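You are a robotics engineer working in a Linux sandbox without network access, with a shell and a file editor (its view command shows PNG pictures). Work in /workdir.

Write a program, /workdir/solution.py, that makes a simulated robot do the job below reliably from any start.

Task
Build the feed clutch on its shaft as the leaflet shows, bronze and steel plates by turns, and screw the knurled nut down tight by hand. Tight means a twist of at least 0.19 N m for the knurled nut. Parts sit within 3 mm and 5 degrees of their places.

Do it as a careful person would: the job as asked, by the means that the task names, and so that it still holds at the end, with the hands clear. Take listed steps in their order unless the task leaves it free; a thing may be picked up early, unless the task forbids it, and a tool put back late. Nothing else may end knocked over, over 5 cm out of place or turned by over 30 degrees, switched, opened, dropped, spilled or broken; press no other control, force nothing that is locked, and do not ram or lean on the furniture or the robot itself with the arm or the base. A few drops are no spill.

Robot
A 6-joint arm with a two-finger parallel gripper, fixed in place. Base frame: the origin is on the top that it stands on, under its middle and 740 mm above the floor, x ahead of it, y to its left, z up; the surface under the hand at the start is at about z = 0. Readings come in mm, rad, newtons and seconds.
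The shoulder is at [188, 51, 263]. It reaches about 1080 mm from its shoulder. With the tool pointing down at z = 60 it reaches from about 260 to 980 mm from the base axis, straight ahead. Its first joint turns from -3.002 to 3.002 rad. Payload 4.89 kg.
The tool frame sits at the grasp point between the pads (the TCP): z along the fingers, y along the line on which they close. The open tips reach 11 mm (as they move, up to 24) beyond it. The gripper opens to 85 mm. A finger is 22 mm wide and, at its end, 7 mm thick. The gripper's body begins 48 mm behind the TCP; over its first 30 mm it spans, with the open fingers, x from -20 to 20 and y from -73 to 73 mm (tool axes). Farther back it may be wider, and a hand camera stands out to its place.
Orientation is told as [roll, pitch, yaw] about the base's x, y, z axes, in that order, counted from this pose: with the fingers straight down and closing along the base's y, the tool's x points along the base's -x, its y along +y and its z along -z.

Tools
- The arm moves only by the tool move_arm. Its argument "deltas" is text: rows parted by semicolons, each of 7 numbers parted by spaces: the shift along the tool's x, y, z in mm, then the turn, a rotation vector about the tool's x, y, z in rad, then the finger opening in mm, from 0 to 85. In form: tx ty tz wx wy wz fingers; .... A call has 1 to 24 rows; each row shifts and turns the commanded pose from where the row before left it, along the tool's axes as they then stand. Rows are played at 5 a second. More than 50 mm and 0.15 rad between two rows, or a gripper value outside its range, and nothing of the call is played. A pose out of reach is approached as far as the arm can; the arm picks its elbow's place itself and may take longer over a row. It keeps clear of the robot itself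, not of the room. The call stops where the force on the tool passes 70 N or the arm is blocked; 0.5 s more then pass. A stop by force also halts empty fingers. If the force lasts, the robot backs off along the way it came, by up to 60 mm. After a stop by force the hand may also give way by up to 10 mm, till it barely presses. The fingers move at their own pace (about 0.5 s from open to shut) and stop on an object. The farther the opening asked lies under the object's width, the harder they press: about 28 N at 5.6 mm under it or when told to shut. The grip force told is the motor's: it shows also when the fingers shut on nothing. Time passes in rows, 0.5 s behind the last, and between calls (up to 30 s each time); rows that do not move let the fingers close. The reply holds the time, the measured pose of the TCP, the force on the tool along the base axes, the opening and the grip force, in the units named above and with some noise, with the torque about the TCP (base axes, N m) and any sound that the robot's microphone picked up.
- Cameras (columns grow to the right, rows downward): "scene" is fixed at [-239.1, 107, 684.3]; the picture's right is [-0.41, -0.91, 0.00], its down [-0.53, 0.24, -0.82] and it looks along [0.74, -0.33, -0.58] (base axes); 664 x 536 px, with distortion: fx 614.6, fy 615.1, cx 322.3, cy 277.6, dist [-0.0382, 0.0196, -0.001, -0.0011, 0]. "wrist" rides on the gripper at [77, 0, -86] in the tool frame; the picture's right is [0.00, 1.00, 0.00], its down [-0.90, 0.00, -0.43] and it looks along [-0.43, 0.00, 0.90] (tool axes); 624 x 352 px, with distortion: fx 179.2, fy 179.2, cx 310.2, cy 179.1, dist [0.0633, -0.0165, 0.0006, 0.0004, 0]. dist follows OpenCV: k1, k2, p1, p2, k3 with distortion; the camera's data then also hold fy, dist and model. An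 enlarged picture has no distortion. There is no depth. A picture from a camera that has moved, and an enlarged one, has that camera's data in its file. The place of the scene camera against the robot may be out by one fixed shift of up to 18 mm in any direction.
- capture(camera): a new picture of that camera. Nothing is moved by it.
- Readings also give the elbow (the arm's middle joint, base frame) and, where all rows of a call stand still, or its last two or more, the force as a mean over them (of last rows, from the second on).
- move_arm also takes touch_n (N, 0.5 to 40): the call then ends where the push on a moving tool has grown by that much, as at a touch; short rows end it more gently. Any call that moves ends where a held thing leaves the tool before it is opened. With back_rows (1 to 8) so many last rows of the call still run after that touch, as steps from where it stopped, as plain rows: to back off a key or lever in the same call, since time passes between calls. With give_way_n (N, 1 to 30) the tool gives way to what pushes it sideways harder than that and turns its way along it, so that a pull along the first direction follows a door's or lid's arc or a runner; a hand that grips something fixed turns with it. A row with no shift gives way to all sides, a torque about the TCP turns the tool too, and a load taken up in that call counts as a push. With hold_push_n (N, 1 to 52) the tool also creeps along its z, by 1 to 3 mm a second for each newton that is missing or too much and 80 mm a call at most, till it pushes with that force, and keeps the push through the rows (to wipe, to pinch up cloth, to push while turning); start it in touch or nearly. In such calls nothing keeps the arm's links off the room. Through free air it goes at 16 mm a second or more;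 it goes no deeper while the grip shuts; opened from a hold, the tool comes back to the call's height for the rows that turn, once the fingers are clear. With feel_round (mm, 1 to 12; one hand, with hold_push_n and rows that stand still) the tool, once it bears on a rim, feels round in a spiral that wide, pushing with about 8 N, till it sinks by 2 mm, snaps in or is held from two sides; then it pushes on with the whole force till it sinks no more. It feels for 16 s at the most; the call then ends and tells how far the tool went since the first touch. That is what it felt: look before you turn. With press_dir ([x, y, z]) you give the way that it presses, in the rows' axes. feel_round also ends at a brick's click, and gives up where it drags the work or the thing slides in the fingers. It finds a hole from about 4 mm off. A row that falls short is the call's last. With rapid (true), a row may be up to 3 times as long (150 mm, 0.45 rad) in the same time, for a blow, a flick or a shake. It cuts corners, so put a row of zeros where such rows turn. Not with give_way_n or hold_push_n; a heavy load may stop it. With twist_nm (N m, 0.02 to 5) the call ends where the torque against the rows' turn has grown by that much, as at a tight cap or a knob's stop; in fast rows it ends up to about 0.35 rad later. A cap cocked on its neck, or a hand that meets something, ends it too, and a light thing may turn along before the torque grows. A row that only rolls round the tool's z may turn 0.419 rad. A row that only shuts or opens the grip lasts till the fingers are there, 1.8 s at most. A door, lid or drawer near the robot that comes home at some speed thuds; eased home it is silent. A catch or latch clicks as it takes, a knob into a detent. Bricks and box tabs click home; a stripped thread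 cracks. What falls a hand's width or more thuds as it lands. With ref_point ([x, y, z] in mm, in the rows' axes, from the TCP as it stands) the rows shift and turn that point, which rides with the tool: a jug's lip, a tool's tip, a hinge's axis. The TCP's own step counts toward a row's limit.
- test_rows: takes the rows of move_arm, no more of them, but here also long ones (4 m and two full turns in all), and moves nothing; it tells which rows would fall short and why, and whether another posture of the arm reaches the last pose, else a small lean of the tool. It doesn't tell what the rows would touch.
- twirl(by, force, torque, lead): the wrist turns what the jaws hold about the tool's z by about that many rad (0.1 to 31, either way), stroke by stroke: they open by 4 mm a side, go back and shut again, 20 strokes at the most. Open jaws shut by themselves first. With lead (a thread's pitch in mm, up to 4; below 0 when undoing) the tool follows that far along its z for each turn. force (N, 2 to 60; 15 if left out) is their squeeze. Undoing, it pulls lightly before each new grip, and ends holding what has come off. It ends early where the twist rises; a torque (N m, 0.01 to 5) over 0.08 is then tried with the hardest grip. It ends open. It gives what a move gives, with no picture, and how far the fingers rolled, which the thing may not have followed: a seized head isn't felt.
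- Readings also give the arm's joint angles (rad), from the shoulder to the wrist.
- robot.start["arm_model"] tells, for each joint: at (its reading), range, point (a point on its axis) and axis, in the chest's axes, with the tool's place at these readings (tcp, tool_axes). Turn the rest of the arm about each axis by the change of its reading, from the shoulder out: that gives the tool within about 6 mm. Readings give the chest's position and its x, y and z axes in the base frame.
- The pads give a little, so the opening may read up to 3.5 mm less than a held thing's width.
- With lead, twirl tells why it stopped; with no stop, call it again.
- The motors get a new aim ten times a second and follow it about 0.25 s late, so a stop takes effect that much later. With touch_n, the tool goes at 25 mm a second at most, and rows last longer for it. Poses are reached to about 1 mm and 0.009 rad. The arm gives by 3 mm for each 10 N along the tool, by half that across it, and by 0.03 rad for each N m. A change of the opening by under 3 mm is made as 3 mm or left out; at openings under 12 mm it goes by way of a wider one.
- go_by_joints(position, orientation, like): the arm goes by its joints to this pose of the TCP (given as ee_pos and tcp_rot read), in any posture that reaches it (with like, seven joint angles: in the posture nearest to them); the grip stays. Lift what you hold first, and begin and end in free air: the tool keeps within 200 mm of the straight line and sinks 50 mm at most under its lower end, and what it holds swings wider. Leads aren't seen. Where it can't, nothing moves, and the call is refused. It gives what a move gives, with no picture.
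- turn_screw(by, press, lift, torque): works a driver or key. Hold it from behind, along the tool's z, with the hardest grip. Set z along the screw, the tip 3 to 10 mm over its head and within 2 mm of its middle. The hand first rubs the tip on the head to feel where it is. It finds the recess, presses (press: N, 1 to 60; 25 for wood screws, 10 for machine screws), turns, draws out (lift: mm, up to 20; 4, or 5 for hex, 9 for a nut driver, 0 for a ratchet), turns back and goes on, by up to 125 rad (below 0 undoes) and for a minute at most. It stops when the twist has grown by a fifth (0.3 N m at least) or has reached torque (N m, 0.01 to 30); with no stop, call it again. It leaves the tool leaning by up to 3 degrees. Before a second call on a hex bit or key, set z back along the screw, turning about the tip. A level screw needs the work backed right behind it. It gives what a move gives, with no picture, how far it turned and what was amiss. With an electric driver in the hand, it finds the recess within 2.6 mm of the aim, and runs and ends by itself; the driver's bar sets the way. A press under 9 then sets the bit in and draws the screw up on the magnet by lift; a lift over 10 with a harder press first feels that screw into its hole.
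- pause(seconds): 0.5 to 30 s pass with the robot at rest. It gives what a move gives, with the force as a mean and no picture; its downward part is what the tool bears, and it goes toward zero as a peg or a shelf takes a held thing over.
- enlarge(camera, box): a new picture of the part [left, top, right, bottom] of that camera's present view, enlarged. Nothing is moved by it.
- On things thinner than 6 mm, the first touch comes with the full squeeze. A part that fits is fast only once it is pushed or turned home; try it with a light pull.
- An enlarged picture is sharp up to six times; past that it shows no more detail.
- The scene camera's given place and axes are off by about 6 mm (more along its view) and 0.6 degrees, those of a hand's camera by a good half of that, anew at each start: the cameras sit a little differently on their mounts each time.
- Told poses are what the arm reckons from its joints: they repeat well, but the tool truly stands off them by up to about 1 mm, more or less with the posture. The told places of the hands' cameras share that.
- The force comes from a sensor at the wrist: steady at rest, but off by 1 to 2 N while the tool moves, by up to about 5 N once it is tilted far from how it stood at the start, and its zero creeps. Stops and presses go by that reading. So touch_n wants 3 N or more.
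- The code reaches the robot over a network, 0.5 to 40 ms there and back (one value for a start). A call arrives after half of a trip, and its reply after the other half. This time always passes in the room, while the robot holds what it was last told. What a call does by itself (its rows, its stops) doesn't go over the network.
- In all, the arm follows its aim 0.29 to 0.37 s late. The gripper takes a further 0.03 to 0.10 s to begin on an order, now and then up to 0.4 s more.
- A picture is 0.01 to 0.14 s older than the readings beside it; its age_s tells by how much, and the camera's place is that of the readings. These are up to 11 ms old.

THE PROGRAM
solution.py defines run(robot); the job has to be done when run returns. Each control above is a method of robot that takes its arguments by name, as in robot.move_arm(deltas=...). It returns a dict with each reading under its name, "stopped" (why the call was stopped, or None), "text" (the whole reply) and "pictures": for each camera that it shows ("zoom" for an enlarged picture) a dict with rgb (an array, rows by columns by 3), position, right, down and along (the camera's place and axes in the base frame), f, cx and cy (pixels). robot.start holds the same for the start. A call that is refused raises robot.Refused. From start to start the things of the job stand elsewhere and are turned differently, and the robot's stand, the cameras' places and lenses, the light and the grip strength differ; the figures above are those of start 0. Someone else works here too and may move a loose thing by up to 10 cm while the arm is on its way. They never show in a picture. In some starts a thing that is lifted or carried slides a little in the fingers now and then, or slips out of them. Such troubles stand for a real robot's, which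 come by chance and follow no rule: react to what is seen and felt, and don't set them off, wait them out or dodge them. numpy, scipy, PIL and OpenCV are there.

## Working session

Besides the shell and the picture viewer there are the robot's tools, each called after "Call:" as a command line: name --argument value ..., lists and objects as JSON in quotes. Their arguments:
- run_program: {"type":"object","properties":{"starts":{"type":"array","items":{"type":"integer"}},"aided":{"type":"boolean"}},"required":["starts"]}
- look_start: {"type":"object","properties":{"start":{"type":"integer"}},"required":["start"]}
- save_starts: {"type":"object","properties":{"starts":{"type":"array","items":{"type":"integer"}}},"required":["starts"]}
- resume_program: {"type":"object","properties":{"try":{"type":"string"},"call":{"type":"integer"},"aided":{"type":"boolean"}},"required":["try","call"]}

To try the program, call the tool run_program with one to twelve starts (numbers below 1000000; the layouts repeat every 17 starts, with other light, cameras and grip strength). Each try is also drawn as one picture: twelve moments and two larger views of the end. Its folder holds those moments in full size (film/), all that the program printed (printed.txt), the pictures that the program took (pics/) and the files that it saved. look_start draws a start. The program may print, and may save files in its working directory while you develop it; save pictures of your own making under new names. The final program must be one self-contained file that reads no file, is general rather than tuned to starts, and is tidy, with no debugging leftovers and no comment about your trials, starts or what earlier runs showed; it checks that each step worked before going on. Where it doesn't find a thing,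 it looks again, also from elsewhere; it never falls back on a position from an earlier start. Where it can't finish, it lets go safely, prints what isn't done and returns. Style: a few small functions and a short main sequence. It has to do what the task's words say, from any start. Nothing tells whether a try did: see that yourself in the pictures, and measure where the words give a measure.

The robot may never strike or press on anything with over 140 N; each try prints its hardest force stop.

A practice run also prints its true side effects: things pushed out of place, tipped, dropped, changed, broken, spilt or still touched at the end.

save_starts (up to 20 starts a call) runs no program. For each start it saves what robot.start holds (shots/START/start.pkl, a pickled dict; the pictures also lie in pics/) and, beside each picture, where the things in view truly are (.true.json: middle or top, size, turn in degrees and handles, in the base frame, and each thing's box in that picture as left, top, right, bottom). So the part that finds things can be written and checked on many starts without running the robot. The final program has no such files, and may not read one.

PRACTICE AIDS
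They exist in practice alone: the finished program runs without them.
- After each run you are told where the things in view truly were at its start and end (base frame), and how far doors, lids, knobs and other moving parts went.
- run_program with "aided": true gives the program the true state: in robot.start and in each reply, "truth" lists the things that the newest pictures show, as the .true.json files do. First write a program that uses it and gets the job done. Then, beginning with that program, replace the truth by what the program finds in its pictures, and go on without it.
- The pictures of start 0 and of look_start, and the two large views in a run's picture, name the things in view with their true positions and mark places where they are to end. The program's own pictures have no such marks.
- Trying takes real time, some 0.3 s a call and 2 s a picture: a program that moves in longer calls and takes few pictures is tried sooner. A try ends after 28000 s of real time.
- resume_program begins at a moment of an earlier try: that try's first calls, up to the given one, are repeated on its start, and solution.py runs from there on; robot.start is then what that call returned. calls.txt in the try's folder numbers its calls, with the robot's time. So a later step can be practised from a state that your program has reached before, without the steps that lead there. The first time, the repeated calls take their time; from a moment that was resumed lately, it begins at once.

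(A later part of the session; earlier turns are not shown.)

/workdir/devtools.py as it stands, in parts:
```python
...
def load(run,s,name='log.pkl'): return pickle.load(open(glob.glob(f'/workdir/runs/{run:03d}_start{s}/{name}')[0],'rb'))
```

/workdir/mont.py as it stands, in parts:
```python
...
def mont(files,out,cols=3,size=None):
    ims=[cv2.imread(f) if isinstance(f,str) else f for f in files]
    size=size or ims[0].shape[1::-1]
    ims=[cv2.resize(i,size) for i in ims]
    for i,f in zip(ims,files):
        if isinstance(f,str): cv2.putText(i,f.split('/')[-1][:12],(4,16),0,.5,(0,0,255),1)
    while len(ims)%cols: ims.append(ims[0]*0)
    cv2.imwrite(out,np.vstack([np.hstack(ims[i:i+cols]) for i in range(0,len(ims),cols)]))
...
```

```bash
cd /workdir && cat src/h_handling.py dev_head.py m_try.py devtools.py show.py dims.py
```

```text
# ------------------------------------------------------------ handling parts

SPARE_OPENING = 12.0
HOVER = 45.0


def backed(tools, distance):
    return tools @ pose((0, 0, -distance))


def grasp_pose(kind, way, lean, grip):
    """The tool's pose in the part's frame. A positive lean brings the camera over the part."""
    height, beyond = grip
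    turned = pose(height * UP, (0, 0, way * DEG)) @ pose(turn=(0, lean * DEG, 0))
    return backed(turned @ TOOL_DOWN, tip_reach(kind.width) - beyond)


def plan_grasp(arm, bench, part):
    """The tool's pose, in the part's frame, for the grasp that has room and leans least."""
    kind, best = part.kind, (-np.inf, None)
    things, floors = bench.obstacles(but=part, floors=False), [TABLE, *bench.floors()]
    wide, shut = hand_balls(kind.width + SPARE_OPENING), hand_balls(kind.width)
    for lean in sorted(range(-32, 73, 8), key=abs):
        awkward = 0.08 * abs(lean) + 3 * (abs(lean) > kind.lean)
        if 6 - awkward < best[0]:
            break
        choices = [(rank, grasp_pose(kind, way, lean, grip)) for rank, grip in enumerate(kind.grips) for way in kind.ways]
        ranks, grasps = map(np.array, zip(*choices))
        tools = part.frame @ grasps
        room = np.min([clearance(backed(tools, back), wide, things) for back in (0, 20, HOVER)], 0)
        above = np.minimum(clearance(tools, wide, floors), clearance(tools, shut, floors))
        rolled = np.abs(roll_of(tools) - roll_of(arm.aim[None]))
        merit = np.minimum(room, 6) - awkward - ranks - 0.2 * rolled - 0.2 * np.abs(roll_of(tools))
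        merit[(room < 0) | (above < 0.3)] = -np.inf
        best = max(best, (merit.max(), grasps[merit.argmax()]), key=lambda choice: choice[0])
    if best[1] is None:
        raise Setback(f"there is no room to take hold of the {kind.name}")
    return best[1]


def look_at(arm, bench, part):
    others = [other.hides for other in bench.loose + bench.stack
              if other is not part and apart(other.middle, part.middle) < 110]
    return arm.close_up(part.middle, part.kind.shape.radius + part.kind.shape.height / 3 + 16, others)


def pick_up(arm, bench, part):
    """Looks at the part from two places, takes it and lifts it. Returns its pose in the tool frame."""
    kind = part.kind
    visit(arm, bench, part.middle + 150 * UP, yaw_of(part.frame @ plan_grasp(arm, bench, part) @ TOOL_DOWN))
    views = [look_at(arm, bench, part)]
    score, seen = bench.locate(kind, part.middle, views[0], toppled=tilt_of(part.frame) > 8 * DEG)
    trace('far', views[0], score=score, part=seen)
    if score < 0.3:
        raise Setback(f"the {kind.name} is no longer where it was seen")
    part.frame = seen.frame
    arm.travel(backed(part.frame @ plan_grasp(arm, bench, part), HOVER), bench.obstacles())
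    views.insert(0, look_at(arm, bench, part))
    eye, flat = views[1].camera[:3, 3], tilt_of(part.frame) < DEG
    deeper = [pose(shift * unit(part.middle - eye)) @ part.frame for shift in (0, -12, 12)]
    slack = (9, 9, 9, *[1e-4 if flat else 0.2] * 2, 0.2)
    score, frame = max((refine(kind.shape, guess, views, slack, (3, 2, 1.2, 0.7, 0.5)) for guess in deeper),
                       key=lambda fit: fit[0])
    trace('near', views[0], score=score, part=Part(kind, frame))
    if score < 0.3:
        raise Setback(f"the {kind.name} has moved")
    part.frame = bench.rested(kind, frame, views[0].camera[:3, 3])
    goal = part.frame @ plan_grasp(arm, bench, part)
    arm.opening = kind.width + SPARE_OPENING
    arm.travel(backed(goal, HOVER - 15), bench.obstacles(but=part))
    if not arm.line(goal, touch_n=6) and norm((arm.tool - goal)[:3, 3]) > 2.5:
        arm.line(backed(goal, HOVER))
        raise Setback(f"the fingers met something on the way to the {kind.name}")
    arm.grip(0)
    held = inv(arm.tool) @ part.frame
    trace('gripped', None, gap=arm.gap, off=(arm.tool - goal)[:3, 3], force=arm.reply['contact_force'])
    if not -6 < arm.gap - kind.width < 3:
        arm.grip(kind.width + SPARE_OPENING)
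        arm.line(backed(goal, HOVER))
        raise Setback(f"the fingers did not close on the {kind.name}")
    bench.loose.remove(part)
    if abs(part.frame[2, 3] - bench.PEDESTAL) < 1:
        bench.pegs.append(post(part.frame @ pose(-bench.PEDESTAL * UP), kind.shape.radius - 3, 30))
    if not arm.line(raised(arm.aim, 25), touch_n=15):
        raise Setback(f"the {kind.name} did not come up")
    return Part(kind, held)


def load_of(held):
    """Balls that fill out a held part, in the tool frame."""
    rims = held.kind.shape.rims[::12]
    return np.c_[carry(held.frame, rims), np.full(len(rims), 1.0)]


def measure_held(arm, held):
    """Measures how the part sits in the fingers."""
    kind, expected = held.kind, Part(held.kind, arm.tool @ held.frame)
    view = arm.close_up(expected.middle, kind.shape.radius + kind.shape.height / 4 + 6)
    grip = carry(arm.tool, (0, 0, tip_reach(arm.gap) - 4))
    swung = [pose(grip, arm.tool[:3, 1] * tilt * DEG) @ pose(-grip) @ expected.frame for tilt in (0, -10, 10)]
    score, frame = fit_part(kind, swung, [view], 8, (4, 4, 4, 0.2, 0.2, 0.2))
    trace('held', view, score=score, part=Part(kind, frame), expected=expected.frame)
    if score < 0.25:
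        raise Setback(f"the {kind.name} is not to be seen in the fingers")
    held.frame = inv(arm.tool) @ frame


def placings(bench, held):
    """The poses in which the part fits on its seat."""
    kind, seat = held.kind, bench.seat()
    if kind is BRONZE_PLATE:
        seat = seat @ spin(yaw_of(inv(seat) @ bench.stack[1].frame))
    if kind is STEEL_PLATE:
        seat = seat @ spin(yaw_of(inv(seat) @ bench.stack[2].frame))
    count = kind.folds or 24
    return np.stack([seat @ spin(2 * np.pi * i / count) for i in range(count)])


def at_height(frames, z):
    frames = frames.copy()
    frames[..., 2, 3] = z
    return frames


def release_height(bench, held, placing):
    """How low the hand can bring the part's foot."""
    heights = np.arange(placing[2, 3] + 0.5, SHAFT_TOP + 1, 0.5)
    tools = at_height(np.tile(placing, (len(heights), 1, 1)), heights) @ inv(held.frame)
    blocks = bench.fixtures() + bench.shaft() + [part.block(0) for part in bench.stack if held.kind is not BRONZE_PLATE]
    blocked = clearance(tools, hand_balls(held.kind.width + 1), blocks) < 0.8
    return heights[blocked].max(initial=heights[0] - 0.5) + 0.5


def mount(arm, bench, held):
    """Threads the held part on the shaft and lets it go as near its seat as the hand gets."""
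    kind, options = held.kind, placings(bench, held)
    tools = [at_height(options, z) @ inv(held.frame) for z in (SHAFT_TOP + 12, max(options[0, 2, 3], 70))]
    room = np.minimum(*[clearance(t, hand_balls(85), [TABLE, *bench.fixtures(), *[p.block() for p in bench.loose]])
                        for t in tools])
    rolls = roll_of(tools[0])
    merit = np.minimum(room, 20) - np.abs(rolls - roll_of(arm.aim[None])) - np.abs(rolls) - 9 * (np.abs(rolls) > 2.6)
    arm.travel(tools[0][merit.argmax()], bench.obstacles(), load_of(held))
    measure_held(arm, held)
    now = arm.tool @ held.frame
    placing = min(options, key=lambda option: abs(yaw_of(inv(option) @ now)))
    if not kind.folds:
        placing = placing @ spin(yaw_of(inv(placing) @ now))
    start, end = (at_height(placing, z) @ inv(held.frame) for z in (SHAFT_TOP + 3, release_height(bench, held, placing)))
    arm.line(start)
    arm.settle(start)
    trace('settled', None, off=(arm.tool - start)[:3, 3], end=(end @ held.frame)[2, 3], force=arm.reply['contact_force'])
    arm.line(end, touch_n=5)
    trace('lowered', None, stop=arm.reply['stopped'], at=(inv(placing) @ arm.tool @ held.frame)[:3, 3],
          z=(arm.tool @ held.frame)[2, 3], force=arm.reply['contact_force'])
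    arm.grip(kind.width + 8)
    arm.line(at_height(arm.aim, max(arm.aim[2, 3] + 30, SHAFT_TOP + 20)))
    arm.grip(85)
    part = Part(kind, placing)
    view = arm.close_up(bench.stand[:3, 3] + 85 * UP, 62, [p.hides for p in bench.stack] + [Part(Kind('', STAND, 0, 0, ()), bench.stand).hides])
    fits = [refine(kind.shape, raised(placing, dz), [view], (0.3, 0.3, 9, 1e-3, 1e-3, 0.2)) for dz in range(-9, 90, 3)]
    score, frame = max(fits, key=lambda fit: fit[0])
    trace('seated', view, score=score, part=Part(kind, frame), off=(inv(placing) @ frame)[:3, 3], yaw=yaw_of(inv(placing) @ frame) / DEG)
    part.frame = placing @ spin(yaw_of(inv(placing) @ frame))
    bench.stack.append(part)


import pickle, time, traceback
LOG = []
np.set_printoptions(suppress=True, precision=2, linewidth=200)
def slim(v):
    return None if v is None else dict(rgb=v.rgb.astype(np.uint8), told=v.told, camera=v.camera, f=v.focal, c=v.centre, tool=v.tool, gap=v.gap)
def plain(x):
    if isinstance(x, Part): return (x.kind.name, x.frame.copy())
    if isinstance(x, dict): return {getattr(k, 'name', k): plain(v) for k, v in x.items()}
    if isinstance(x, (list, tuple)): return [plain(v) for v in x]
    return x
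STATE = {}
def trace(tag, view, **data):
    LOG.append((tag, slim(view), plain(data), STATE['calls']))
    if tag in ('wide', 'fit'): return
    def show(v):
        if isinstance(v, Part): return '%s %s yaw %.1f tilt %.1f' % (v.kind.name, v.frame[:3, 3].round(1), yaw_of(v.frame) / DEG, tilt_of(v.frame) / DEG)
        if isinstance(v, np.ndarray) and v.shape == (4, 4): return '%s' % v[:3, 3].round(1)
        if isinstance(v, (float, np.floating)): return '%.2f' % v
        return str(v)
    STATE['out'].write('%d %s %s\n' % (STATE['calls'], tag, ' '.join('%s=%s' % (k, show(v)) for k, v in data.items()))); STATE['out'].flush()
def instrument(robot):
    STATE.update(calls=0, out=open('trace.txt', 'w'))
    orig = Arm.picture
    def pic(self, *a):
        v = orig(self, *a); v.tool = self.tool.copy(); v.gap = self.gap; return v
    Arm.picture = pic
    for name in ('move_arm', 'enlarge', 'twirl', 'pause', 'test_rows', 'capture'):
        def wrap(f, name=name):
            def g(**k):
                r = f(**k); STATE['calls'] += 1
                if name != 'enlarge' and (r.get('stopped') or 'out of reach' in r['text'] or name == 'twirl' or 'sound' in r['text'] or 'hear' in r['text']):
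                    extra = [l for l in r['text'].split('\n') if not l.startswith(('t:', 'ee_pos', 'tcp_rot', 'joint', 'elbow', 'chest', 'finger_force'))]
                    STATE['out'].write('%d   ! %s %s\n' % (STATE['calls'], name, ' | '.join(extra)))
                return r
            return g
        setattr(robot, name, wrap(getattr(robot, name)))
def finish():
    pickle.dump(LOG, open('log.pkl', 'wb'))
def run(robot):
    instrument(robot)
    arm, bench = Arm(robot), Bench()
    try:
        study_stand(arm, bench)
        trace('stand', None, stand=bench.stand, yaw=yaw_of(bench.stand)/DEG, err=arm.mount_error, boards=[b[:2,3] for b in bench.boards])
        survey(arm, bench)
        trace('survey', None, n=len(bench.loose), t=time.process_time())
        for kind in ORDER[:-1]:
            part = min((p for p in bench.loose if p.kind is kind), key=lambda p: apart(p.middle, bench.stand[:3, 3]))
            mount(arm, bench, pick_up(arm, bench, part))
    except Exception:
        traceback.print_exc()
    finish()
import sys,glob,pickle,json,time,importlib.util,numpy as np,cv2
np.set_printoptions(suppress=True,precision=2,linewidth=170)
src=''.join(open(f).read() for f in sorted(glob.glob('/workdir/src/[a-y]_*.py')))
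open('/workdir/my/core.py','w').write(src); sys.path.insert(0,'/workdir/my')
from core import *
from mont import mont
def overlay(view,shape,frame,gain=1.0,text='',up=1):
    im=np.clip(view.rgb[:,:,::-1]*gain,0,255).astype(np.uint8).copy()
    if up!=1: im=cv2.resize(im,None,fx=up,fy=up,interpolation=cv2.INTER_CUBIC)
    _,px,_=view.outline(shape,frame)
    for u in px:
        u=(u+.5)*up-.5
        cv2.circle(im,(int(u[0]*16),int(u[1]*16)),14,(0,255,0),-1,cv2.LINE_AA,4)
    cv2.putText(im,text,(4,im.shape[0]-8),0,.55,(0,0,255),2)
    return im
def desc(f): return '%s yaw %.1f tilt %.1f'%(f[:3,3].round(2),yaw_of(f)/DEG,tilt_of(f)/DEG)
def unslim(d,blockers=True,gap=85):
    T=d['told']
    v=View(dict(rgb=d['rgb'],position=T[:3,3],right=T[:3,0],down=T[:3,1],along=T[:3,2],f=d['f'],cx=d['c'][0],cy=d['c'][1]),blockers=[in_fingers(d['tool'],gap)])
    v.camera=d['camera'].copy(); v.tool=d['tool']; return v
def load(run,s,name='log.pkl'): return pickle.load(open(glob.glob(f'/workdir/runs/{run:03d}_start{s}/{name}')[0],'rb'))
from devtools import *
KINDS={k.name:k for k in ORDER}
def entries(run,s): return load(run,s)
def view_of(d): return unslim(d,gap=d.get('gap',85))
def show(run,s,tags,lo=0,hi=10**6,cols=3,size=None,gain=1.4,raw=False):
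    ims=[]
    for tag,d,x,call in load(run,s):
        if tag in tags and lo<=call<=hi and d is not None:
            v=view_of(d)
            if 'fits' in x: x=dict(zip(('score','part'),max(x['fits'],key=lambda f:f[0])))
            if 'part' in x and x['part'] and not raw: ims.append(overlay(v,KINDS[x['part'][0]].shape,x['part'][1],gain,'%d %s %.2f'%(call,tag,x.get('score',0))))
            else: ims.append(overlay(v,RING,pose((0,0,9999)),gain,'%d %s'%(call,tag)))
    mont(ims[:24],'my/a.png',min(cols,len(ims)),size)
if __name__=='__main__':
    a=sys.argv; o=dict(x.split('=') for x in a[4:])
    c=int(o.get('cols',3))
    show(int(a[1]),int(a[2]),a[3].split(','),int(o.get('lo',0)),int(o.get('hi',1e6)),c,(468,262) if c>3 else None,float(o.get('gain',1.4)),'raw' in o)
from devtools import *
from t8 import truth
from t11 import kind_of,KINDS
def residuals(shape,frame,v,reach=0.9):
    pts,px,n,w=m=v.match(shape,frame,reach)
    rad=unit(pts*(1,1,0)); sgn=((v.project(carry(frame,pts+rad*.1))-v.project(carry(frame,pts)))*n).sum(1)*10
    r=-v.misfit(m,frame); ok=(w>.4)&(np.abs(sgn)>.6*v.pixels_per_mm(frame[:3,3]))
    return np.c_[norm(pts[:,:2],axis=1),pts[:,2],r/np.where(ok,sgn,1),w][ok]
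def summary(R):
    R=np.vstack(R); keys=np.round(R[:,:2]*[2,2])/2; out=[]
    for k in np.unique(keys,axis=0):
        s=(keys==k).all(1)
        if s.sum()>len(R)*.03: out.append('r%.1f z%.1f: %+.2f±%.2f (%d%%)'%(np.median(R[s,0]),k[1],np.median(R[s,2]),R[s,2].std(),100*s.mean()))
    return '; '.join(out)
if __name__=='__main__':
  R={};Z={}
  for run,s in ((12,6),(12,10),(12,15),(9,0),(13,7)):
    L=load(run,s); T=[(kind_of(u['name']),np.array(u['centre']),u) for u in truth(s) if 'board' not in u['name']]
    F=[(d,[(a,b,c) for a,b,c in fits]) for d,_,fits in L['fits']] if isinstance(L,dict) else [(d,[(a,*b) for a,b in x['fits']]) for t,d,x,_ in L if t=='fit']
    for d,fits in F:
        sc,name,f=max(fits,key=lambda x:x[0]); k=[k for k in KINDS if k.name==name][0]
        m=[u for kk,c,u in T if kk is k and apart(f[:3,3],c)<12 and u['tilt']<3]
        if not m or sc<.3: continue
        v=unslim(d); z=min((0,14,24),key=lambda z:abs(z-m[0]['foot_top_z'][0]))
        if run==13: print(name,f[2,3],z,end='; ')
        g=upright(f); e=v.camera[:3,3]; g[:3,3]=e+(g[:3,3]-e)*(z-e[2])/(g[2,3]-e[2])
        sc,g=refine(k.shape,g,[v],(9,9,.001,1e-5,1e-5,.2))
        R.setdefault(k,[]).append(residuals(k.shape,g,v))
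        Z.setdefault(k,[]).append(refine(k.shape,g,[v],(9,9,9,1e-5,1e-5,.2))[1][2,3]-z)
  print()
  for k in R: print(k.name,len(R[k]),summary(R[k]),'dz',np.percentile(Z[k],[0,50,100]))
```

```bash
cd /workdir && cut -c1-230 runs/015_start7/trace.txt | tail -n +20; ls runs/015_start7
```

```text
110 gripped gap=30.00 off=[ 0.16  0.04 -0.27] force=[0.6, 0.4, 0.4]
113 held score=0.61 part=splined hub [ 569.4 -324.5  146.6] yaw 0.1 tilt 1.7 expected=[ 569.7 -325.   145.8]
114 settled off=[ 0.05 -0.09 -0.15] end=60.50 force=[-0.2, 0.4, -1.6]
115   ! move_arm contact_force: [-0.1, 0.2, -2.3] | ft_torque: [-0.02, -0.01, 0.0] | finger_gap: 30.0 | stopped in row 1: the force on the tool changed by as much as was asked; the commanded pose now lies on the row's line, as far
115 lowered stop=stopped in row 1: the force on the tool changed by as much as was asked; the commanded pose now lies on the row's line, as far along as the tool got at=[-0.2   0.11 67.24] z=113.24 force=[-0.1, 0.2, -2.3]
119 seated score=0.55 part=splined hub [ 569.5 -325.3   48.2] yaw 0.0 tilt 0.0 off=[-0.04 -0.03  2.21] yaw=0.05
121 far score=0.74 part=bronze plate [ 740.1 -219.8   24. ] yaw 14.6 tilt 0.0
123 near score=0.64 part=bronze plate [ 740.  -220.1   22.4] yaw 14.6 tilt 0.0
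126 gripped gap=60.70 off=[ 0.82 -0.42  1.05] force=[0.1, 0.1, 0.2]
129 held score=0.64 part=bronze plate [ 570.2 -324.7  147.5] yaw 1.8 tilt 1.4 expected=[ 569.5 -325.6  146.6]
133 settled off=[-0.85  0.03 -0.32] end=70.50 force=[0.6, 0.3, -0.7]
134   ! move_arm contact_force: [-0.1, 0.3, -1.1] | ft_torque: [-0.03, -0.02, 0.0] | finger_gap: 60.7 | stopped in row 2: the force on the tool changed by as much as was asked; the commanded pose now lies on the row's line, as far
134 lowered stop=stopped in row 2: the force on the tool changed by as much as was asked; the commanded pose now lies on the row's line, as far along as the tool got at=[ 0.02  0.08 38.38] z=87.38 force=[-0.1, 0.3, -1.1]
138 seated score=0.57 part=bronze plate [ 569.6 -325.2   53.2] yaw -0.3 tilt 0.0 off=[0.09 0.11 4.15] yaw=-1.97
140 far score=0.70 part=steel plate [ 387.  -356.4   24. ] yaw -2.6 tilt 0.0
142 near score=0.63 part=steel plate [ 386.8 -356.5   23.4] yaw -3.3 tilt 0.0
145 gripped gap=50.00 off=[-0.01  0.62  0.2 ] force=[0.2, -0.4, -0.1]
148 held score=0.77 part=steel plate [ 569.7 -325.   146.2] yaw 0.1 tilt 1.0 expected=[ 569.9 -325.   146.4]
149 settled off=[0.11 0.38 0.23] end=87.50 force=[0.0, 0.1, -0.3]
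150 lowered stop=None at=[ 0.01 -0.   34.53] z=87.53 force=[-0.2, 0.3, -0.3]
154 seated score=0.61 part=steel plate [ 569.6 -325.2   55.5] yaw -0.2 tilt 0.0 off=[0.06 0.07 2.55] yaw=-0.21
156 far score=0.76 part=bronze plate [ 851.6 -283.7   24. ] yaw 30.6 tilt 0.0
158 near score=0.69 part=bronze plate [ 851.7 -283.8   23.3] yaw 30.6 tilt 0.0
161 gripped gap=60.70 off=[-0.17 -0.45  0.15] force=[-0.2, -0.1, -0.2]
164 held score=0.64 part=bronze plate [ 569.1 -324.8  147.3] yaw 1.8 tilt 0.8 expected=[ 569.4 -325.6  146.7]
165 settled off=[ 0.08 -0.3   0.88] end=71.00 force=[-0.1, 0.1, -0.4]
166   ! move_arm contact_force: [-0.5, 1.1, -1.0] | ft_torque: [-0.02, -0.04, 0.0] | finger_gap: 60.7 | stopped in row 2: the force on the tool changed by as much as was asked; the commanded pose now lies on the row's line, as far
166 lowered stop=stopped in row 2: the force on the tool changed by as much as was asked; the commanded pose now lies on the row's line, as far along as the tool got at=[ 0.31  0.28 30.18] z=86.18 force=[-0.5, 1.1, -1.0]
170 seated score=0.57 part=bronze plate [ 569.6 -325.1   58.6] yaw 1.4 tilt 0.0 off=[0.11 0.14 2.6 ] yaw=-0.32
172 far score=0.71 part=steel plate [ 390.5 -266.2   24. ] yaw 14.9 tilt 0.0
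174 near score=0.68 part=steel plate [ 390.4 -266.2   24.2] yaw 14.8 tilt 0.0
177 gripped gap=50.00 off=[ 0.55 -0.23 -0.1 ] force=[-0.1, -0.1, -0.3]
180 held score=0.77 part=steel plate [ 569.5 -326.2  145.6] yaw 0.1 tilt 1.1 expected=[ 569.2 -325.9  146. ]
182 settled off=[0.06 0.26 0.45] end=87.50 force=[-0.1, 0.0, -1.0]
183   ! move_arm contact_force: [-0.1, 0.1, 0.2] | ft_torque: [0.02, -0.01, 0.03] | finger_gap: 50.0 | stopped in row 2: the force on the tool changed by as much as was asked; the commanded pose now lies on the row's line, as far 
183 lowered stop=stopped in row 2: the force on the tool changed by as much as was asked; the commanded pose now lies on the row's line, as far along as the tool got at=[ 0.31  0.11 28.95] z=88.95 force=[-0.1, 0.1, 0.2]
187 seated score=0.61 part=steel plate [ 569.2 -325.3   62.4] yaw 0.3 tilt 0.0 off=[-0.35 -0.02  2.37] yaw=0.21
189 far score=0.73 part=bronze plate [ 828.9 -196.5   24. ] yaw 6.6 tilt 0.0
191 near score=0.71 part=bronze plate [ 829.  -196.8   23.4] yaw 6.6 tilt 0.0
194 gripped gap=60.70 off=[ 0.49 -0.74  1.55] force=[-0.3, -0.1, 2.1]
197 held score=0.63 part=bronze plate [ 569.6 -323.5  146.9] yaw 1.5 tilt 0.6 expected=[ 569.3 -325.   145.9]
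201 settled off=[-0.19  0.66 -0.84] end=70.00 force=[0.2, 0.6, -0.7]
202   ! move_arm contact_force: [0.2, 0.6, -0.8] | ft_torque: [-0.06, 0.03, 0.01] | finger_gap: 60.7 | stopped in row 2: the force on the tool changed by as much as was asked; the commanded pose now lies on the row's line, as far 
202 lowered stop=stopped in row 2: the force on the tool changed by as much as was asked; the commanded pose now lies on the row's line, as far along as the tool got at=[ 0.27  0.56 24.16] z=87.16 force=[0.2, 0.6, -0.8]
206 seated score=0.68 part=bronze plate [ 569.4 -325.1   66.1] yaw 1.4 tilt 0.0 off=[-0.11  0.17  3.06] yaw=-0.29
208 far score=0.71 part=steel plate [ 298.7 -262.8   24. ] yaw 49.4 tilt 0.0
210 near score=0.66 part=steel plate [ 298.5 -263.3   22.5] yaw 48.8 tilt 0.0
213 gripped gap=50.00 off=[0.27 0.16 0.3 ] force=[0.2, 0.2, 0.4]
216 held score=0.76 part=steel plate [ 569.9 -325.2  146.2] yaw 60.2 tilt 0.6 expected=[ 569.8 -325.   146.1]
217 settled off=[0.29 0.14 0.66] end=87.50 force=[-0.3, 0.0, -0.1]
218 lowered stop=None at=[ 0.22 -0.48 21.26] z=88.26 force=[0.6, 0.4, -0.3]
222 seated score=0.68 part=steel plate [ 569.4 -325.2   69.1] yaw 59.2 tilt 0.0 off=[-0.05  0.14  2.1 ] yaw=-0.82
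224 far score=0.71 part=bronze plate [ 940.9 -260.5   24. ] yaw 22.8 tilt 0.0
226 near score=0.62 part=bronze plate [ 940.8 -260.3   24.2] yaw 22.7 tilt 0.0
229 gripped gap=60.70 off=[0.11 0.46 1.55] force=[0.5, -0.1, 2.9]
232 held score=0.63 part=bronze plate [ 569.  -325.   147.2] yaw 1.8 tilt 0.7 expected=[ 568.9 -325.9  146.8]
234 settled off=[-0.06 -0.06  0.2 ] end=70.50 force=[-0.1, 0.1, -0.4]
235 lowered stop=None at=[0.65 0.69 1.11] z=71.11 force=[0.6, -0.2, 0.7]
239 seated score=0.62 part=bronze plate [ 570.  -325.2   71.7] yaw 1.5 tilt 0.0 off=[0.49 0.05 1.73] yaw=-0.18
241 far score=0.81 part=steel plate [ 206.7 -259.1   24. ] yaw 22.4 tilt 0.0
243 near score=0.77 part=steel plate [ 206.8 -259.1   24.2] yaw 22.9 tilt 0.0
246 gripped gap=50.00 off=[ 0.45 -0.12  0.5 ] force=[-0.1, 0.3, 0.1]
249 held score=0.75 part=steel plate [ 570.1 -324.8  146.8] yaw 60.0 tilt 0.4 expected=[ 570.1 -325.1  146.6]
253 settled off=[0.48 0.72 0.71] end=87.50 force=[0.3, 0.3, -0.3]
254 lowered stop=None at=[ 0.51  0.54 13.21] z=87.21 force=[0.0, 0.4, 0.1]
258 seated score=0.66 part=steel plate [ 569.4 -325.1   75.2] yaw 61.6 tilt 0.0 off=[0.09 0.19 1.16] yaw=1.59
260 far score=0.69 part=bronze plate [ 917.8 -173.4   24. ] yaw -1.5 tilt 0.0
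262 near score=0.71 part=bronze plate [ 917.9 -173.5   23.4] yaw -1.5 tilt 0.0
265 gripped gap=60.70 off=[-0.71  1.13  1.25] force=[-0.2, 0.1, 0.4]
268 held score=0.64 part=bronze plate [ 568.3 -323.8  146.9] yaw 1.9 tilt 1.1 expected=[ 568.9 -324.9  146.6]
272 settled off=[ 0.56  0.24 -0.5 ] end=77.50 force=[-0.1, -0.1, -0.7]
273   ! move_arm contact_force: [0.1, -0.3, -0.7] | ft_torque: [0.05, 0.04, 0.0] | finger_gap: 60.7 | stopped in row 2: the force on the tool changed by as much as was asked; the commanded pose now lies on the row's line, as far a
273 lowered stop=stopped in row 2: the force on the tool changed by as much as was asked; the commanded pose now lies on the row's line, as far along as the tool got at=[-0.09  0.33  9.4 ] z=86.40 force=[0.1, -0.3, -0.7]
277 seated score=0.72 part=bronze plate [ 569.3 -325.3   78.5] yaw 2.2 tilt 0.0 off=[-0.2  -0.    1.52] yaw=0.47
279 far score=0.71 part=pressure plate [ 285.5 -444.4   14. ] yaw -1.8 tilt 0.0
281 near score=0.59 part=pressure plate [ 285.4 -444.8   12.7] yaw -1.6 tilt 0.0
284 gripped gap=49.60 off=[-0.01  1.52  0.55] force=[0.1, 0.3, 0.2]
287 held score=0.68 part=pressure plate [ 569.7 -324.5  146.1] yaw 28.6 tilt 1.1 expected=[ 570.2 -324.6  146.5]
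289 settled off=[-0.16 -0.04 -0.15] end=84.00 force=[0.0, 0.4, -1.2]
290   ! move_arm contact_force: [0.1, 0.2, -1.7] | ft_torque: [-0.02, 0.02, 0.0] | finger_gap: 49.6 | stopped in row 2: the force on the tool changed by as much as was asked; the commanded pose now lies on the row's line, as far a
290 lowered stop=stopped in row 2: the force on the tool changed by as much as was asked; the commanded pose now lies on the row's line, as far along as the tool got at=[ 0.06  0.17 21.46] z=102.46 force=[0.1, 0.2, -1.7]
294 seated score=0.58 part=pressure plate [ 569.5 -325.2   88. ] yaw 27.8 tilt 0.0 off=[0.06 0.05 6.98] yaw=-0.72
296 far score=0.73 part=clutch spring [ 425.5 -174.3    0. ] yaw 1.6 tilt 0.0
298 near score=0.70 part=clutch spring [ 426.1 -174.6   -1.8] yaw -1.7 tilt 0.0
301 gripped gap=30.70 off=[ 0.14 -0.07  0.81] force=[0.3, -0.3, -0.5]
304 held score=0.69 part=clutch spring [ 569.7 -327.4  144.3] yaw 0.9 tilt 3.4 expected=[ 569.1 -326.1  145.4]
308 settled off=[ 0.57  0.08 -0.47] end=94.50 force=[0.3, -0.3, -0.9]
309   ! move_arm contact_force: [-0.2, -0.4, 1.4] | ft_torque: [-0.01, 0.02, 0.02] | finger_gap: 30.7 | stopped in row 1: the force on the tool changed by as much as was asked; the commanded pose now lies on the row's line, as far
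309 lowered stop=stopped in row 1: the force on the tool changed by as much as was asked; the commanded pose now lies on the row's line, as far along as the tool got at=[ 0.42 -0.35  8.23] z=102.23 force=[-0.2, -0.4, 1.4]
313 seated score=0.67 part=clutch spring [ 569.5 -325.3  100.9] yaw 1.2 tilt 0.0 off=[-0.04 -0.04  6.92] yaw=0.23
315 far score=0.74 part=spring collar [ 383.5 -446.8   24. ] yaw 3.1 tilt 0.0
317 near score=0.56 part=spring collar [ 384.2 -447.1   23.1] yaw 2.8 tilt 0.0
320 gripped gap=33.30 off=[-0.73  0.83  0.03] force=[0.0, -0.3, 0.5]
323 held score=0.80 part=spring collar [ 568.  -325.1  146. ] yaw 30.8 tilt 1.3 expected=[ 569.  -324.7  146.4]
327 settled off=[ 0.22 -0.75  0.54] end=117.50 force=[0.1, -0.2, -0.1]
328   ! move_arm contact_force: [0.2, 0.1, 0.5] | ft_torque: [0.01, 0.06, 0.02] | finger_gap: 33.3 | stopped in row 1: the force on the tool changed by as much as was asked; the commanded pose now lies on the row's line, as far al
328 lowered stop=stopped in row 1: the force on the tool changed by as much as was asked; the commanded pose now lies on the row's line, as far along as the tool got at=[-0.6  -0.29  8.24] z=125.24 force=[0.2, 0.1, 0.5]
332 seated score=0.80 part=spring collar [ 569.2 -325.5  125.7] yaw 31.6 tilt 0.0 off=[-0.36 -0.02  8.72] yaw=0.75
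calls.txt
film
film.png
log.pkl
pics
printed.txt
solution.py
trace.txt
```

```bash
cd /workdir && head -20 runs/015_start7/trace.txt | cut -c1-230; python3 show.py 15 7 seated lo=0 hi=160 cols=2; cp my/a.png my/b.png; python3 show.py 15 7 seated lo=255 cols=2
```

```text
30 stand stand=[ 569.5 -325.3    0. ] yaw=179.99 err=[ 4.9 -3.2 -3.1] boards=[array([ 850.14, -279.34]), array([ 295.81, -347.75])]
68 survey n=16 t=14.34
70 far score=0.84 part=thrust ring [ 963.6 -347.5   24. ] yaw -0.6 tilt 0.0
72 near score=0.81 part=thrust ring [ 964.2 -348.2   22.9] yaw -0.7 tilt 0.0
75 gripped gap=32.90 off=[-0.13 -0.07  0.47] force=[0.5, 0.4, 0.0]
78 held score=0.94 part=thrust ring [ 569.2 -325.5  146.6] yaw -14.7 tilt 0.7 expected=[ 569.2 -325.1  146.7]
80 settled off=[-0.25  0.16 -0.41] end=64.50 force=[0.5, 0.3, 0.1]
81 lowered stop=None at=[ 0.06  0.35 32.38] z=64.38 force=[-0.2, 0.7, -0.5]
85 seated score=0.45 part=thrust ring [ 569.4 -325.4   35.8] yaw -14.3 tilt 0.0 off=[-0.06 -0.13  3.79] yaw=0.46
87 far score=0.50 part=clutch drum [ 601.6 -199.4    0. ] yaw 51.8 tilt 0.0
89 near score=0.44 part=clutch drum [ 601.5 -199.3   -0.2] yaw 52.0 tilt 0.0
92 gripped gap=61.40 off=[ 0.17 -0.02 -0.15] force=[-0.2, -0.1, 0.5]
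95 held score=0.36 part=clutch drum [ 569.3 -324.3  146.6] yaw -0.5 tilt 0.3 expected=[ 569.9 -324.8  145.6]
98 settled off=[-0.29 -0.14  0.26] end=43.50 force=[0.3, 0.0, -3.1]
99   ! move_arm contact_force: [0.0, -0.2, -3.6] | ft_torque: [0.05, 0.0, 0.0] | finger_gap: 61.4 | stopped in row 2: the force on the tool changed by as much as was asked; the commanded pose now lies on the row's line, as far alo
99 lowered stop=stopped in row 2: the force on the tool changed by as much as was asked; the commanded pose now lies on the row's line, as far along as the tool got at=[-0.25  0.37 76.66] z=112.66 force=[0.0, -0.2, -3.6]
103 seated score=0.44 part=clutch drum [ 569.5 -325.4   38.1] yaw 1.7 tilt 0.0 off=[-0.   -0.09  2.14] yaw=1.70
105 far score=0.60 part=splined hub [ 766.7 -401.    14. ] yaw 49.4 tilt 0.0
107 near score=0.58 part=splined hub [ 766.4 -400.7   15. ] yaw 49.4 tilt 0.0
110 gripped gap=30.00 off=[ 0.16  0.04 -0.27] force=[0.6, 0.4, 0.4]
```

View /workdir/my/b.png

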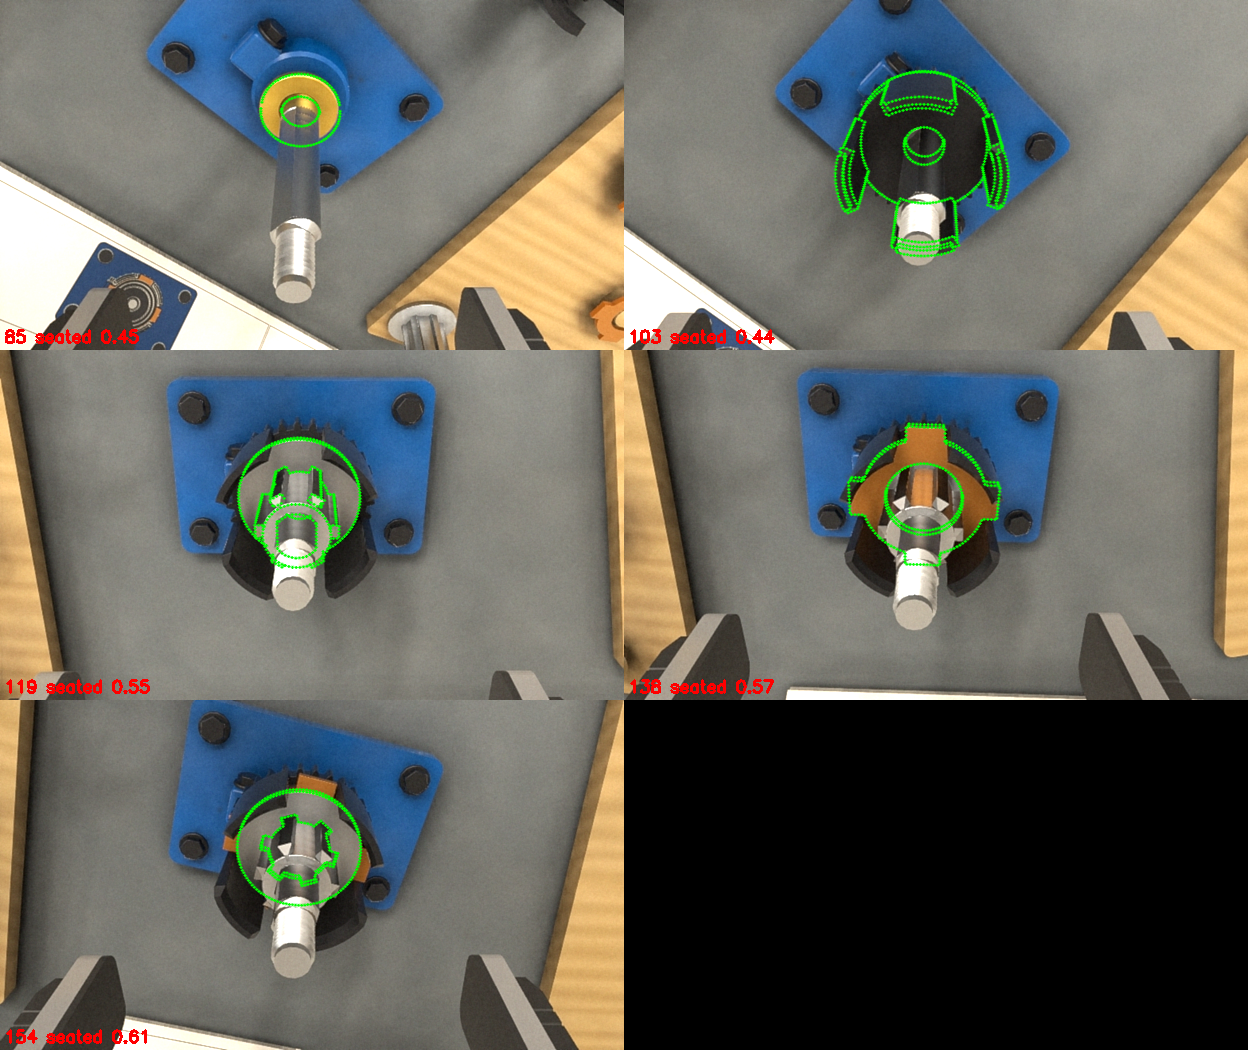

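View /workdir/my/a.png

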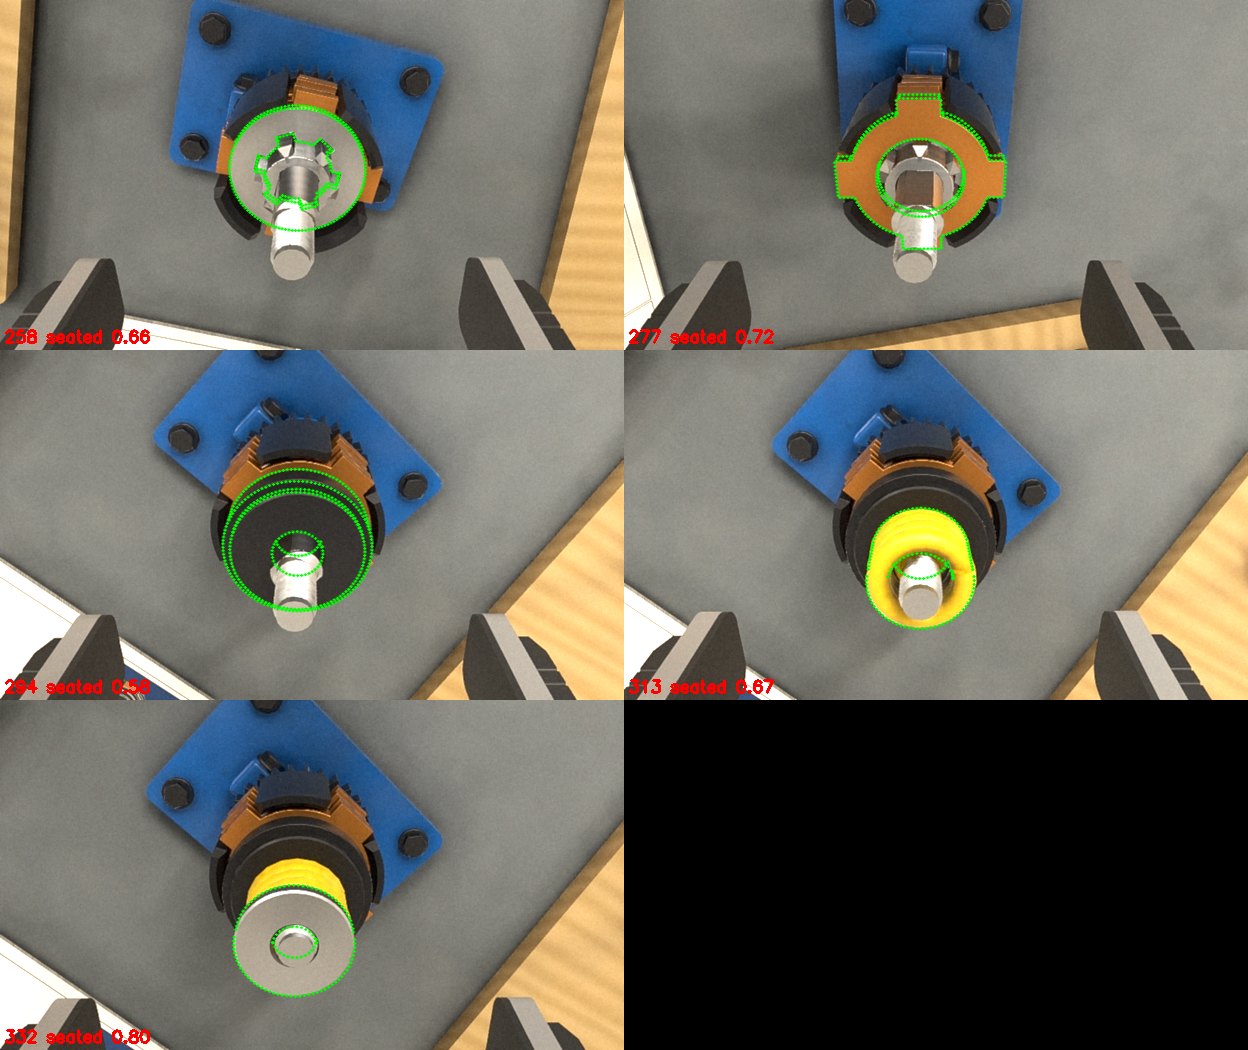

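```bash
cd /workdir && ls my | head -100; ls shots/7 shots/7/pics; python3 -c "
import json
for f in ['shots/7/pics/000_scene.true.json']:
    d=json.load(open(f))
    for u in (d if isinstance(d,list) else d.get('things',d)): print(u)
" | cut -c1-330
```

```text
F.npy
a.png
b.png
core.py
scene0.png
scene1.png
scene2.png
wrist0.png
wrist1.png
shots/7:
pics
start.pkl

shots/7/pics:
000_scene.json
000_scene.png
000_scene.true.json
000_wrist.json
000_wrist.png
000_wrist.true.json
{'name': 'thrust ring', 'centre': [964.0, -347.0, 26.0], 'size': [34.0, 34.0, 4.0], 'yaw': -165.0, 'tilt': 0, 'foot_top_z': [24.0, 28.0], 'box': [172, 287, 187, 302]}
{'name': 'clutch drum', 'centre': [602.0, -199.0, 24.0], 'size': [62.0, 62.0, 47.0], 'yaw': -38.0, 'tilt': 0, 'foot_top_z': [0.0, 47.0], 'box': [338, 284, 368, 315]}
{'name': 'splined hub', 'centre': [767.0, -401.0, 35.0], 'size': [50.0, 50.0, 42.0], 'yaw': -131.0, 'tilt': 0, 'foot_top_z': [14.0, 56.0], 'box': [244, 234, 265, 256]}
{'name': 'lugged bronze plate', 'centre': [918.0, -173.0, 26.0], 'size': [61.0, 61.0, 4.0], 'yaw': 179.0, 'tilt': 0, 'foot_top_z': [24.0, 28.0], 'box': [208, 346, 237, 376]}
{'name': 'splined steel plate', 'centre': [391.0, -266.0, 26.0], 'size': [50.0, 50.0, 3.0], 'yaw': -165.0, 'tilt': 0, 'foot_top_z': [24.0, 27.0], 'box': [416, 231, 437, 252]}
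{'name': 'lugged bronze plate', 'centre': [829.0, -196.0, 26.0], 'size': [61.0, 61.0, 4.0], 'yaw': -173.0, 'tilt': 0, 'foot_top_z': [24.0, 28.0], 'box': [243, 323, 271, 351]}
{'name': 'splined steel plate', 'centre': [299.0, -263.0, 26.0], 'size': [50.0, 50.0, 3.0], 'yaw': -131.0, 'tilt': 0, 'foot_top_z': [24.0, 27.0], 'box': [452, 219, 474, 240]}
{'name': 'lugged bronze plate', 'centre': [740.0, -220.0, 26.0], 'size': [61.0, 61.0, 4.0], 'yaw': -165.0, 'tilt': 0, 'foot_top_z': [24.0, 28.0], 'box': [279, 300, 305, 326]}
{'name': 'splined steel plate', 'centre': [207.0, -259.0, 26.0], 'size': [50.0, 50.0, 3.0], 'yaw': -97.0, 'tilt': 0, 'foot_top_z': [24.0, 27.0], 'box': [488, 208, 509, 229]}
{'name': 'lugged bronze plate', 'centre': [941.0, -260.0, 26.0], 'size': [61.0, 61.0, 4.0], 'yaw': -157.0, 'tilt': 0, 'foot_top_z': [24.0, 28.0], 'box': [188, 315, 213, 339]}
{'name': 'splined steel plate', 'centre': [387.0, -356.0, 26.0], 'size': [50.0, 50.0, 3.0], 'yaw': -63.0, 'tilt': 0, 'foot_top_z': [24.0, 27.0], 'box': [403, 197, 424, 217]}
{'name': 'lugged bronze plate', 'centre': [852.0, -283.0, 26.0], 'size': [61.0, 61.0, 4.0], 'yaw': -149.0, 'tilt': 0, 'foot_top_z': [24.0, 28.0], 'box': [223, 291, 248, 317]}
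{'name': 'pressure plate', 'centre': [286.0, -445.0, 21.0], 'size': [50.0, 50.0, 13.0], 'yaw': -12.0, 'tilt': 0, 'foot_top_z': [14.0, 27.0], 'box': [425, 153, 446, 174]}
{'name': 'clutch spring', 'centre': [426.0, -174.0, 12.0], 'size': [32.0, 32.0, 23.0], 'yaw': 58.0, 'tilt': 0, 'foot_top_z': [0.0, 23.0], 'box': [420, 277, 436, 292]}
{'name': 'spring collar', 'centre': [384.0, -446.0, 27.0], 'size': [34.0, 34.0, 5.0], 'yaw': 178.0, 'tilt': 0, 'foot_top_z': [24.0, 29.0], 'box': [392, 167, 407, 180]}
{'name': 'knurled nut', 'centre': [324.0, -526.0, 7.0], 'size': [36.0, 36.0, 14.0], 'yaw': 79.0, 'tilt': 0, 'foot_top_z': [0.0, 14.0], 'box': [400, 135, 415, 150]}
```

```bash
cd /workdir && ls runs; for r in runs/00[1-4]*; do echo $r; ls $r/pics | grep png | tr '\n' ' '; echo; done; ls pics
```

```text
002_start12
003_start12
004_start12
005_start12
006_start0
006_start1
006_start2
006_start3
006_start4
006_start5
006_start6
006_start7
006_start8
007_start10
007_start11
007_start12
007_start13
007_start14
007_start15
007_start16
007_start9
008_start0
008_start15
009_start0
009_start15
010_start15
011_start15
012_start10
012_start15
012_start2
012_start4
012_start6
012_start8
013_start7
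014_start7
015_start7
runs/002_start12
000_scene.png 000_wrist.png 001_zoom.png 002_zoom.png 003_zoom.png 004_zoom.png 005_zoom.png 006_zoom.png 007_zoom.png 
runs/003_start12
000_scene.png 000_wrist.png 002_wrist.png 003_zoom.png 
runs/004_start12
000_scene.png 000_wrist.png 002_wrist.png 003_zoom.png 005_wrist.png 006_zoom.png 009_wrist.png 010_zoom.png 012_wrist.png 013_zoom.png 015_wrist.png 016_zoom.png 019_wrist.png 020_zoom.png 
```

View /workdir/start0/pics/000_scene.png

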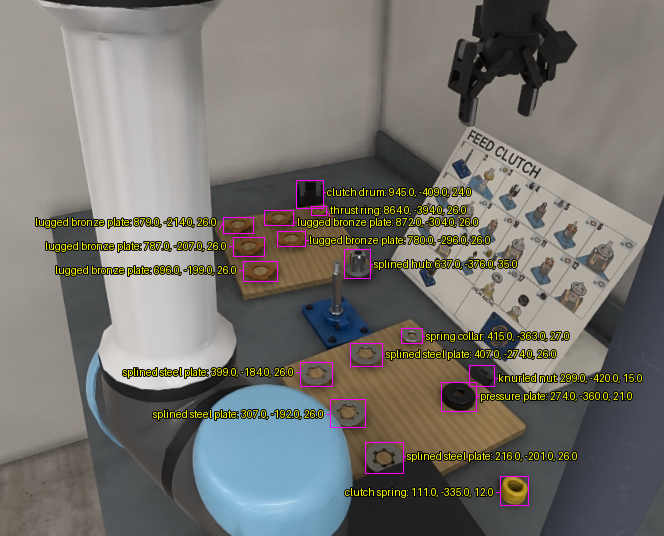

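```bash
cd /workdir && cat mont.py; python3 -c "
from mont import mont
import cv2,glob
fs=sorted(glob.glob('runs/00[2345]_start12/pics/*zoom.png'))
print(fs)
ims=[cv2.putText(cv2.resize(cv2.imread(f),(312,176)),f[5:8]+f[-13:-9],(4,170),0,.6,(0,0,255),2) for f in fs]
mont(ims[:30],'my/a.png',5,None)"
```

```text
import sys,glob,cv2,numpy as np
def mont(files,out,cols=3,size=None):
    ims=[cv2.imread(f) if isinstance(f,str) else f for f in files]
    size=size or ims[0].shape[1::-1]
    ims=[cv2.resize(i,size) for i in ims]
    for i,f in zip(ims,files):
        if isinstance(f,str): cv2.putText(i,f.split('/')[-1][:12],(4,16),0,.5,(0,0,255),1)
    while len(ims)%cols: ims.append(ims[0]*0)
    cv2.imwrite(out,np.vstack([np.hstack(ims[i:i+cols]) for i in range(0,len(ims),cols)]))
if __name__=='__main__':
    mont(sys.argv[3:],sys.argv[1],int(sys.argv[2]))
['runs/002_start12/pics/001_zoom.png', 'runs/002_start12/pics/002_zoom.png', 'runs/002_start12/pics/003_zoom.png', 'runs/002_start12/pics/004_zoom.png', 'runs/002_start12/pics/005_zoom.png', 'runs/002_start12/pics/006_zoom.png', 'runs/002_start12/pics/007_zoom.png', 'runs/003_start12/pics/003_zoom.png', 'runs/004_start12/pics/003_zoom.png', 'runs/004_start12/pics/006_zoom.png', 'runs/004_start12/pics/010_zoom.png', 'runs/004_start12/pics/013_zoom.png', 'runs/004_start12/pics/016_zoom.png', 'runs/004_start12/pics/020_zoom.png', 'runs/005_start12/pics/003_zoom.png', 'runs/005_start12/pics/007_zoom.png', 'runs/005_start12/pics/010_zoom.png', 'runs/005_start12/pics/014_zoom.png', 'runs/005_start12/pics/017_zoom.png', 'runs/005_start12/pics/021_zoom.png', 'runs/005_start12/pics/025_zoom.png', 'runs/005_start12/pics/028_zoom.png', 'runs/005_start12/pics/032_zoom.png', 'runs/005_start12/pics/035_zoom.png', 'runs/005_start12/pics/039_zoom.png',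 'runs/005_start12/pics/042_zoom.png', 'runs/005_start12/pics/047_zoom.png', 'runs/005_start12/pics/052_zoom.png', 'runs/005_start12/pics/057_zoom.png', 'runs/005_start12/pics/061_zoom.png', 'runs/005_start12/pics/064_zoom.png', 'runs/005_start12/pics/068_zoom.png', 'runs/005_start12/pics/071_zoom.png', 'runs/005_start12/pics/075_zoom.png', 'runs/005_start12/pics/078_zoom.png', 'runs/005_start12/pics/082_zoom.png', 'runs/005_start12/pics/085_zoom.png', 'runs/005_start12/pics/089_zoom.png', 'runs/005_start12/pics/092_zoom.png', 'runs/005_start12/pics/096_zoom.png', 'runs/005_start12/pics/099_zoom.png', 'runs/005_start12/pics/103_zoom.png', 'runs/005_start12/pics/106_zoom.png', 'runs/005_start12/pics/110_zoom.png', 'runs/005_start12/pics/115_zoom.png']
```

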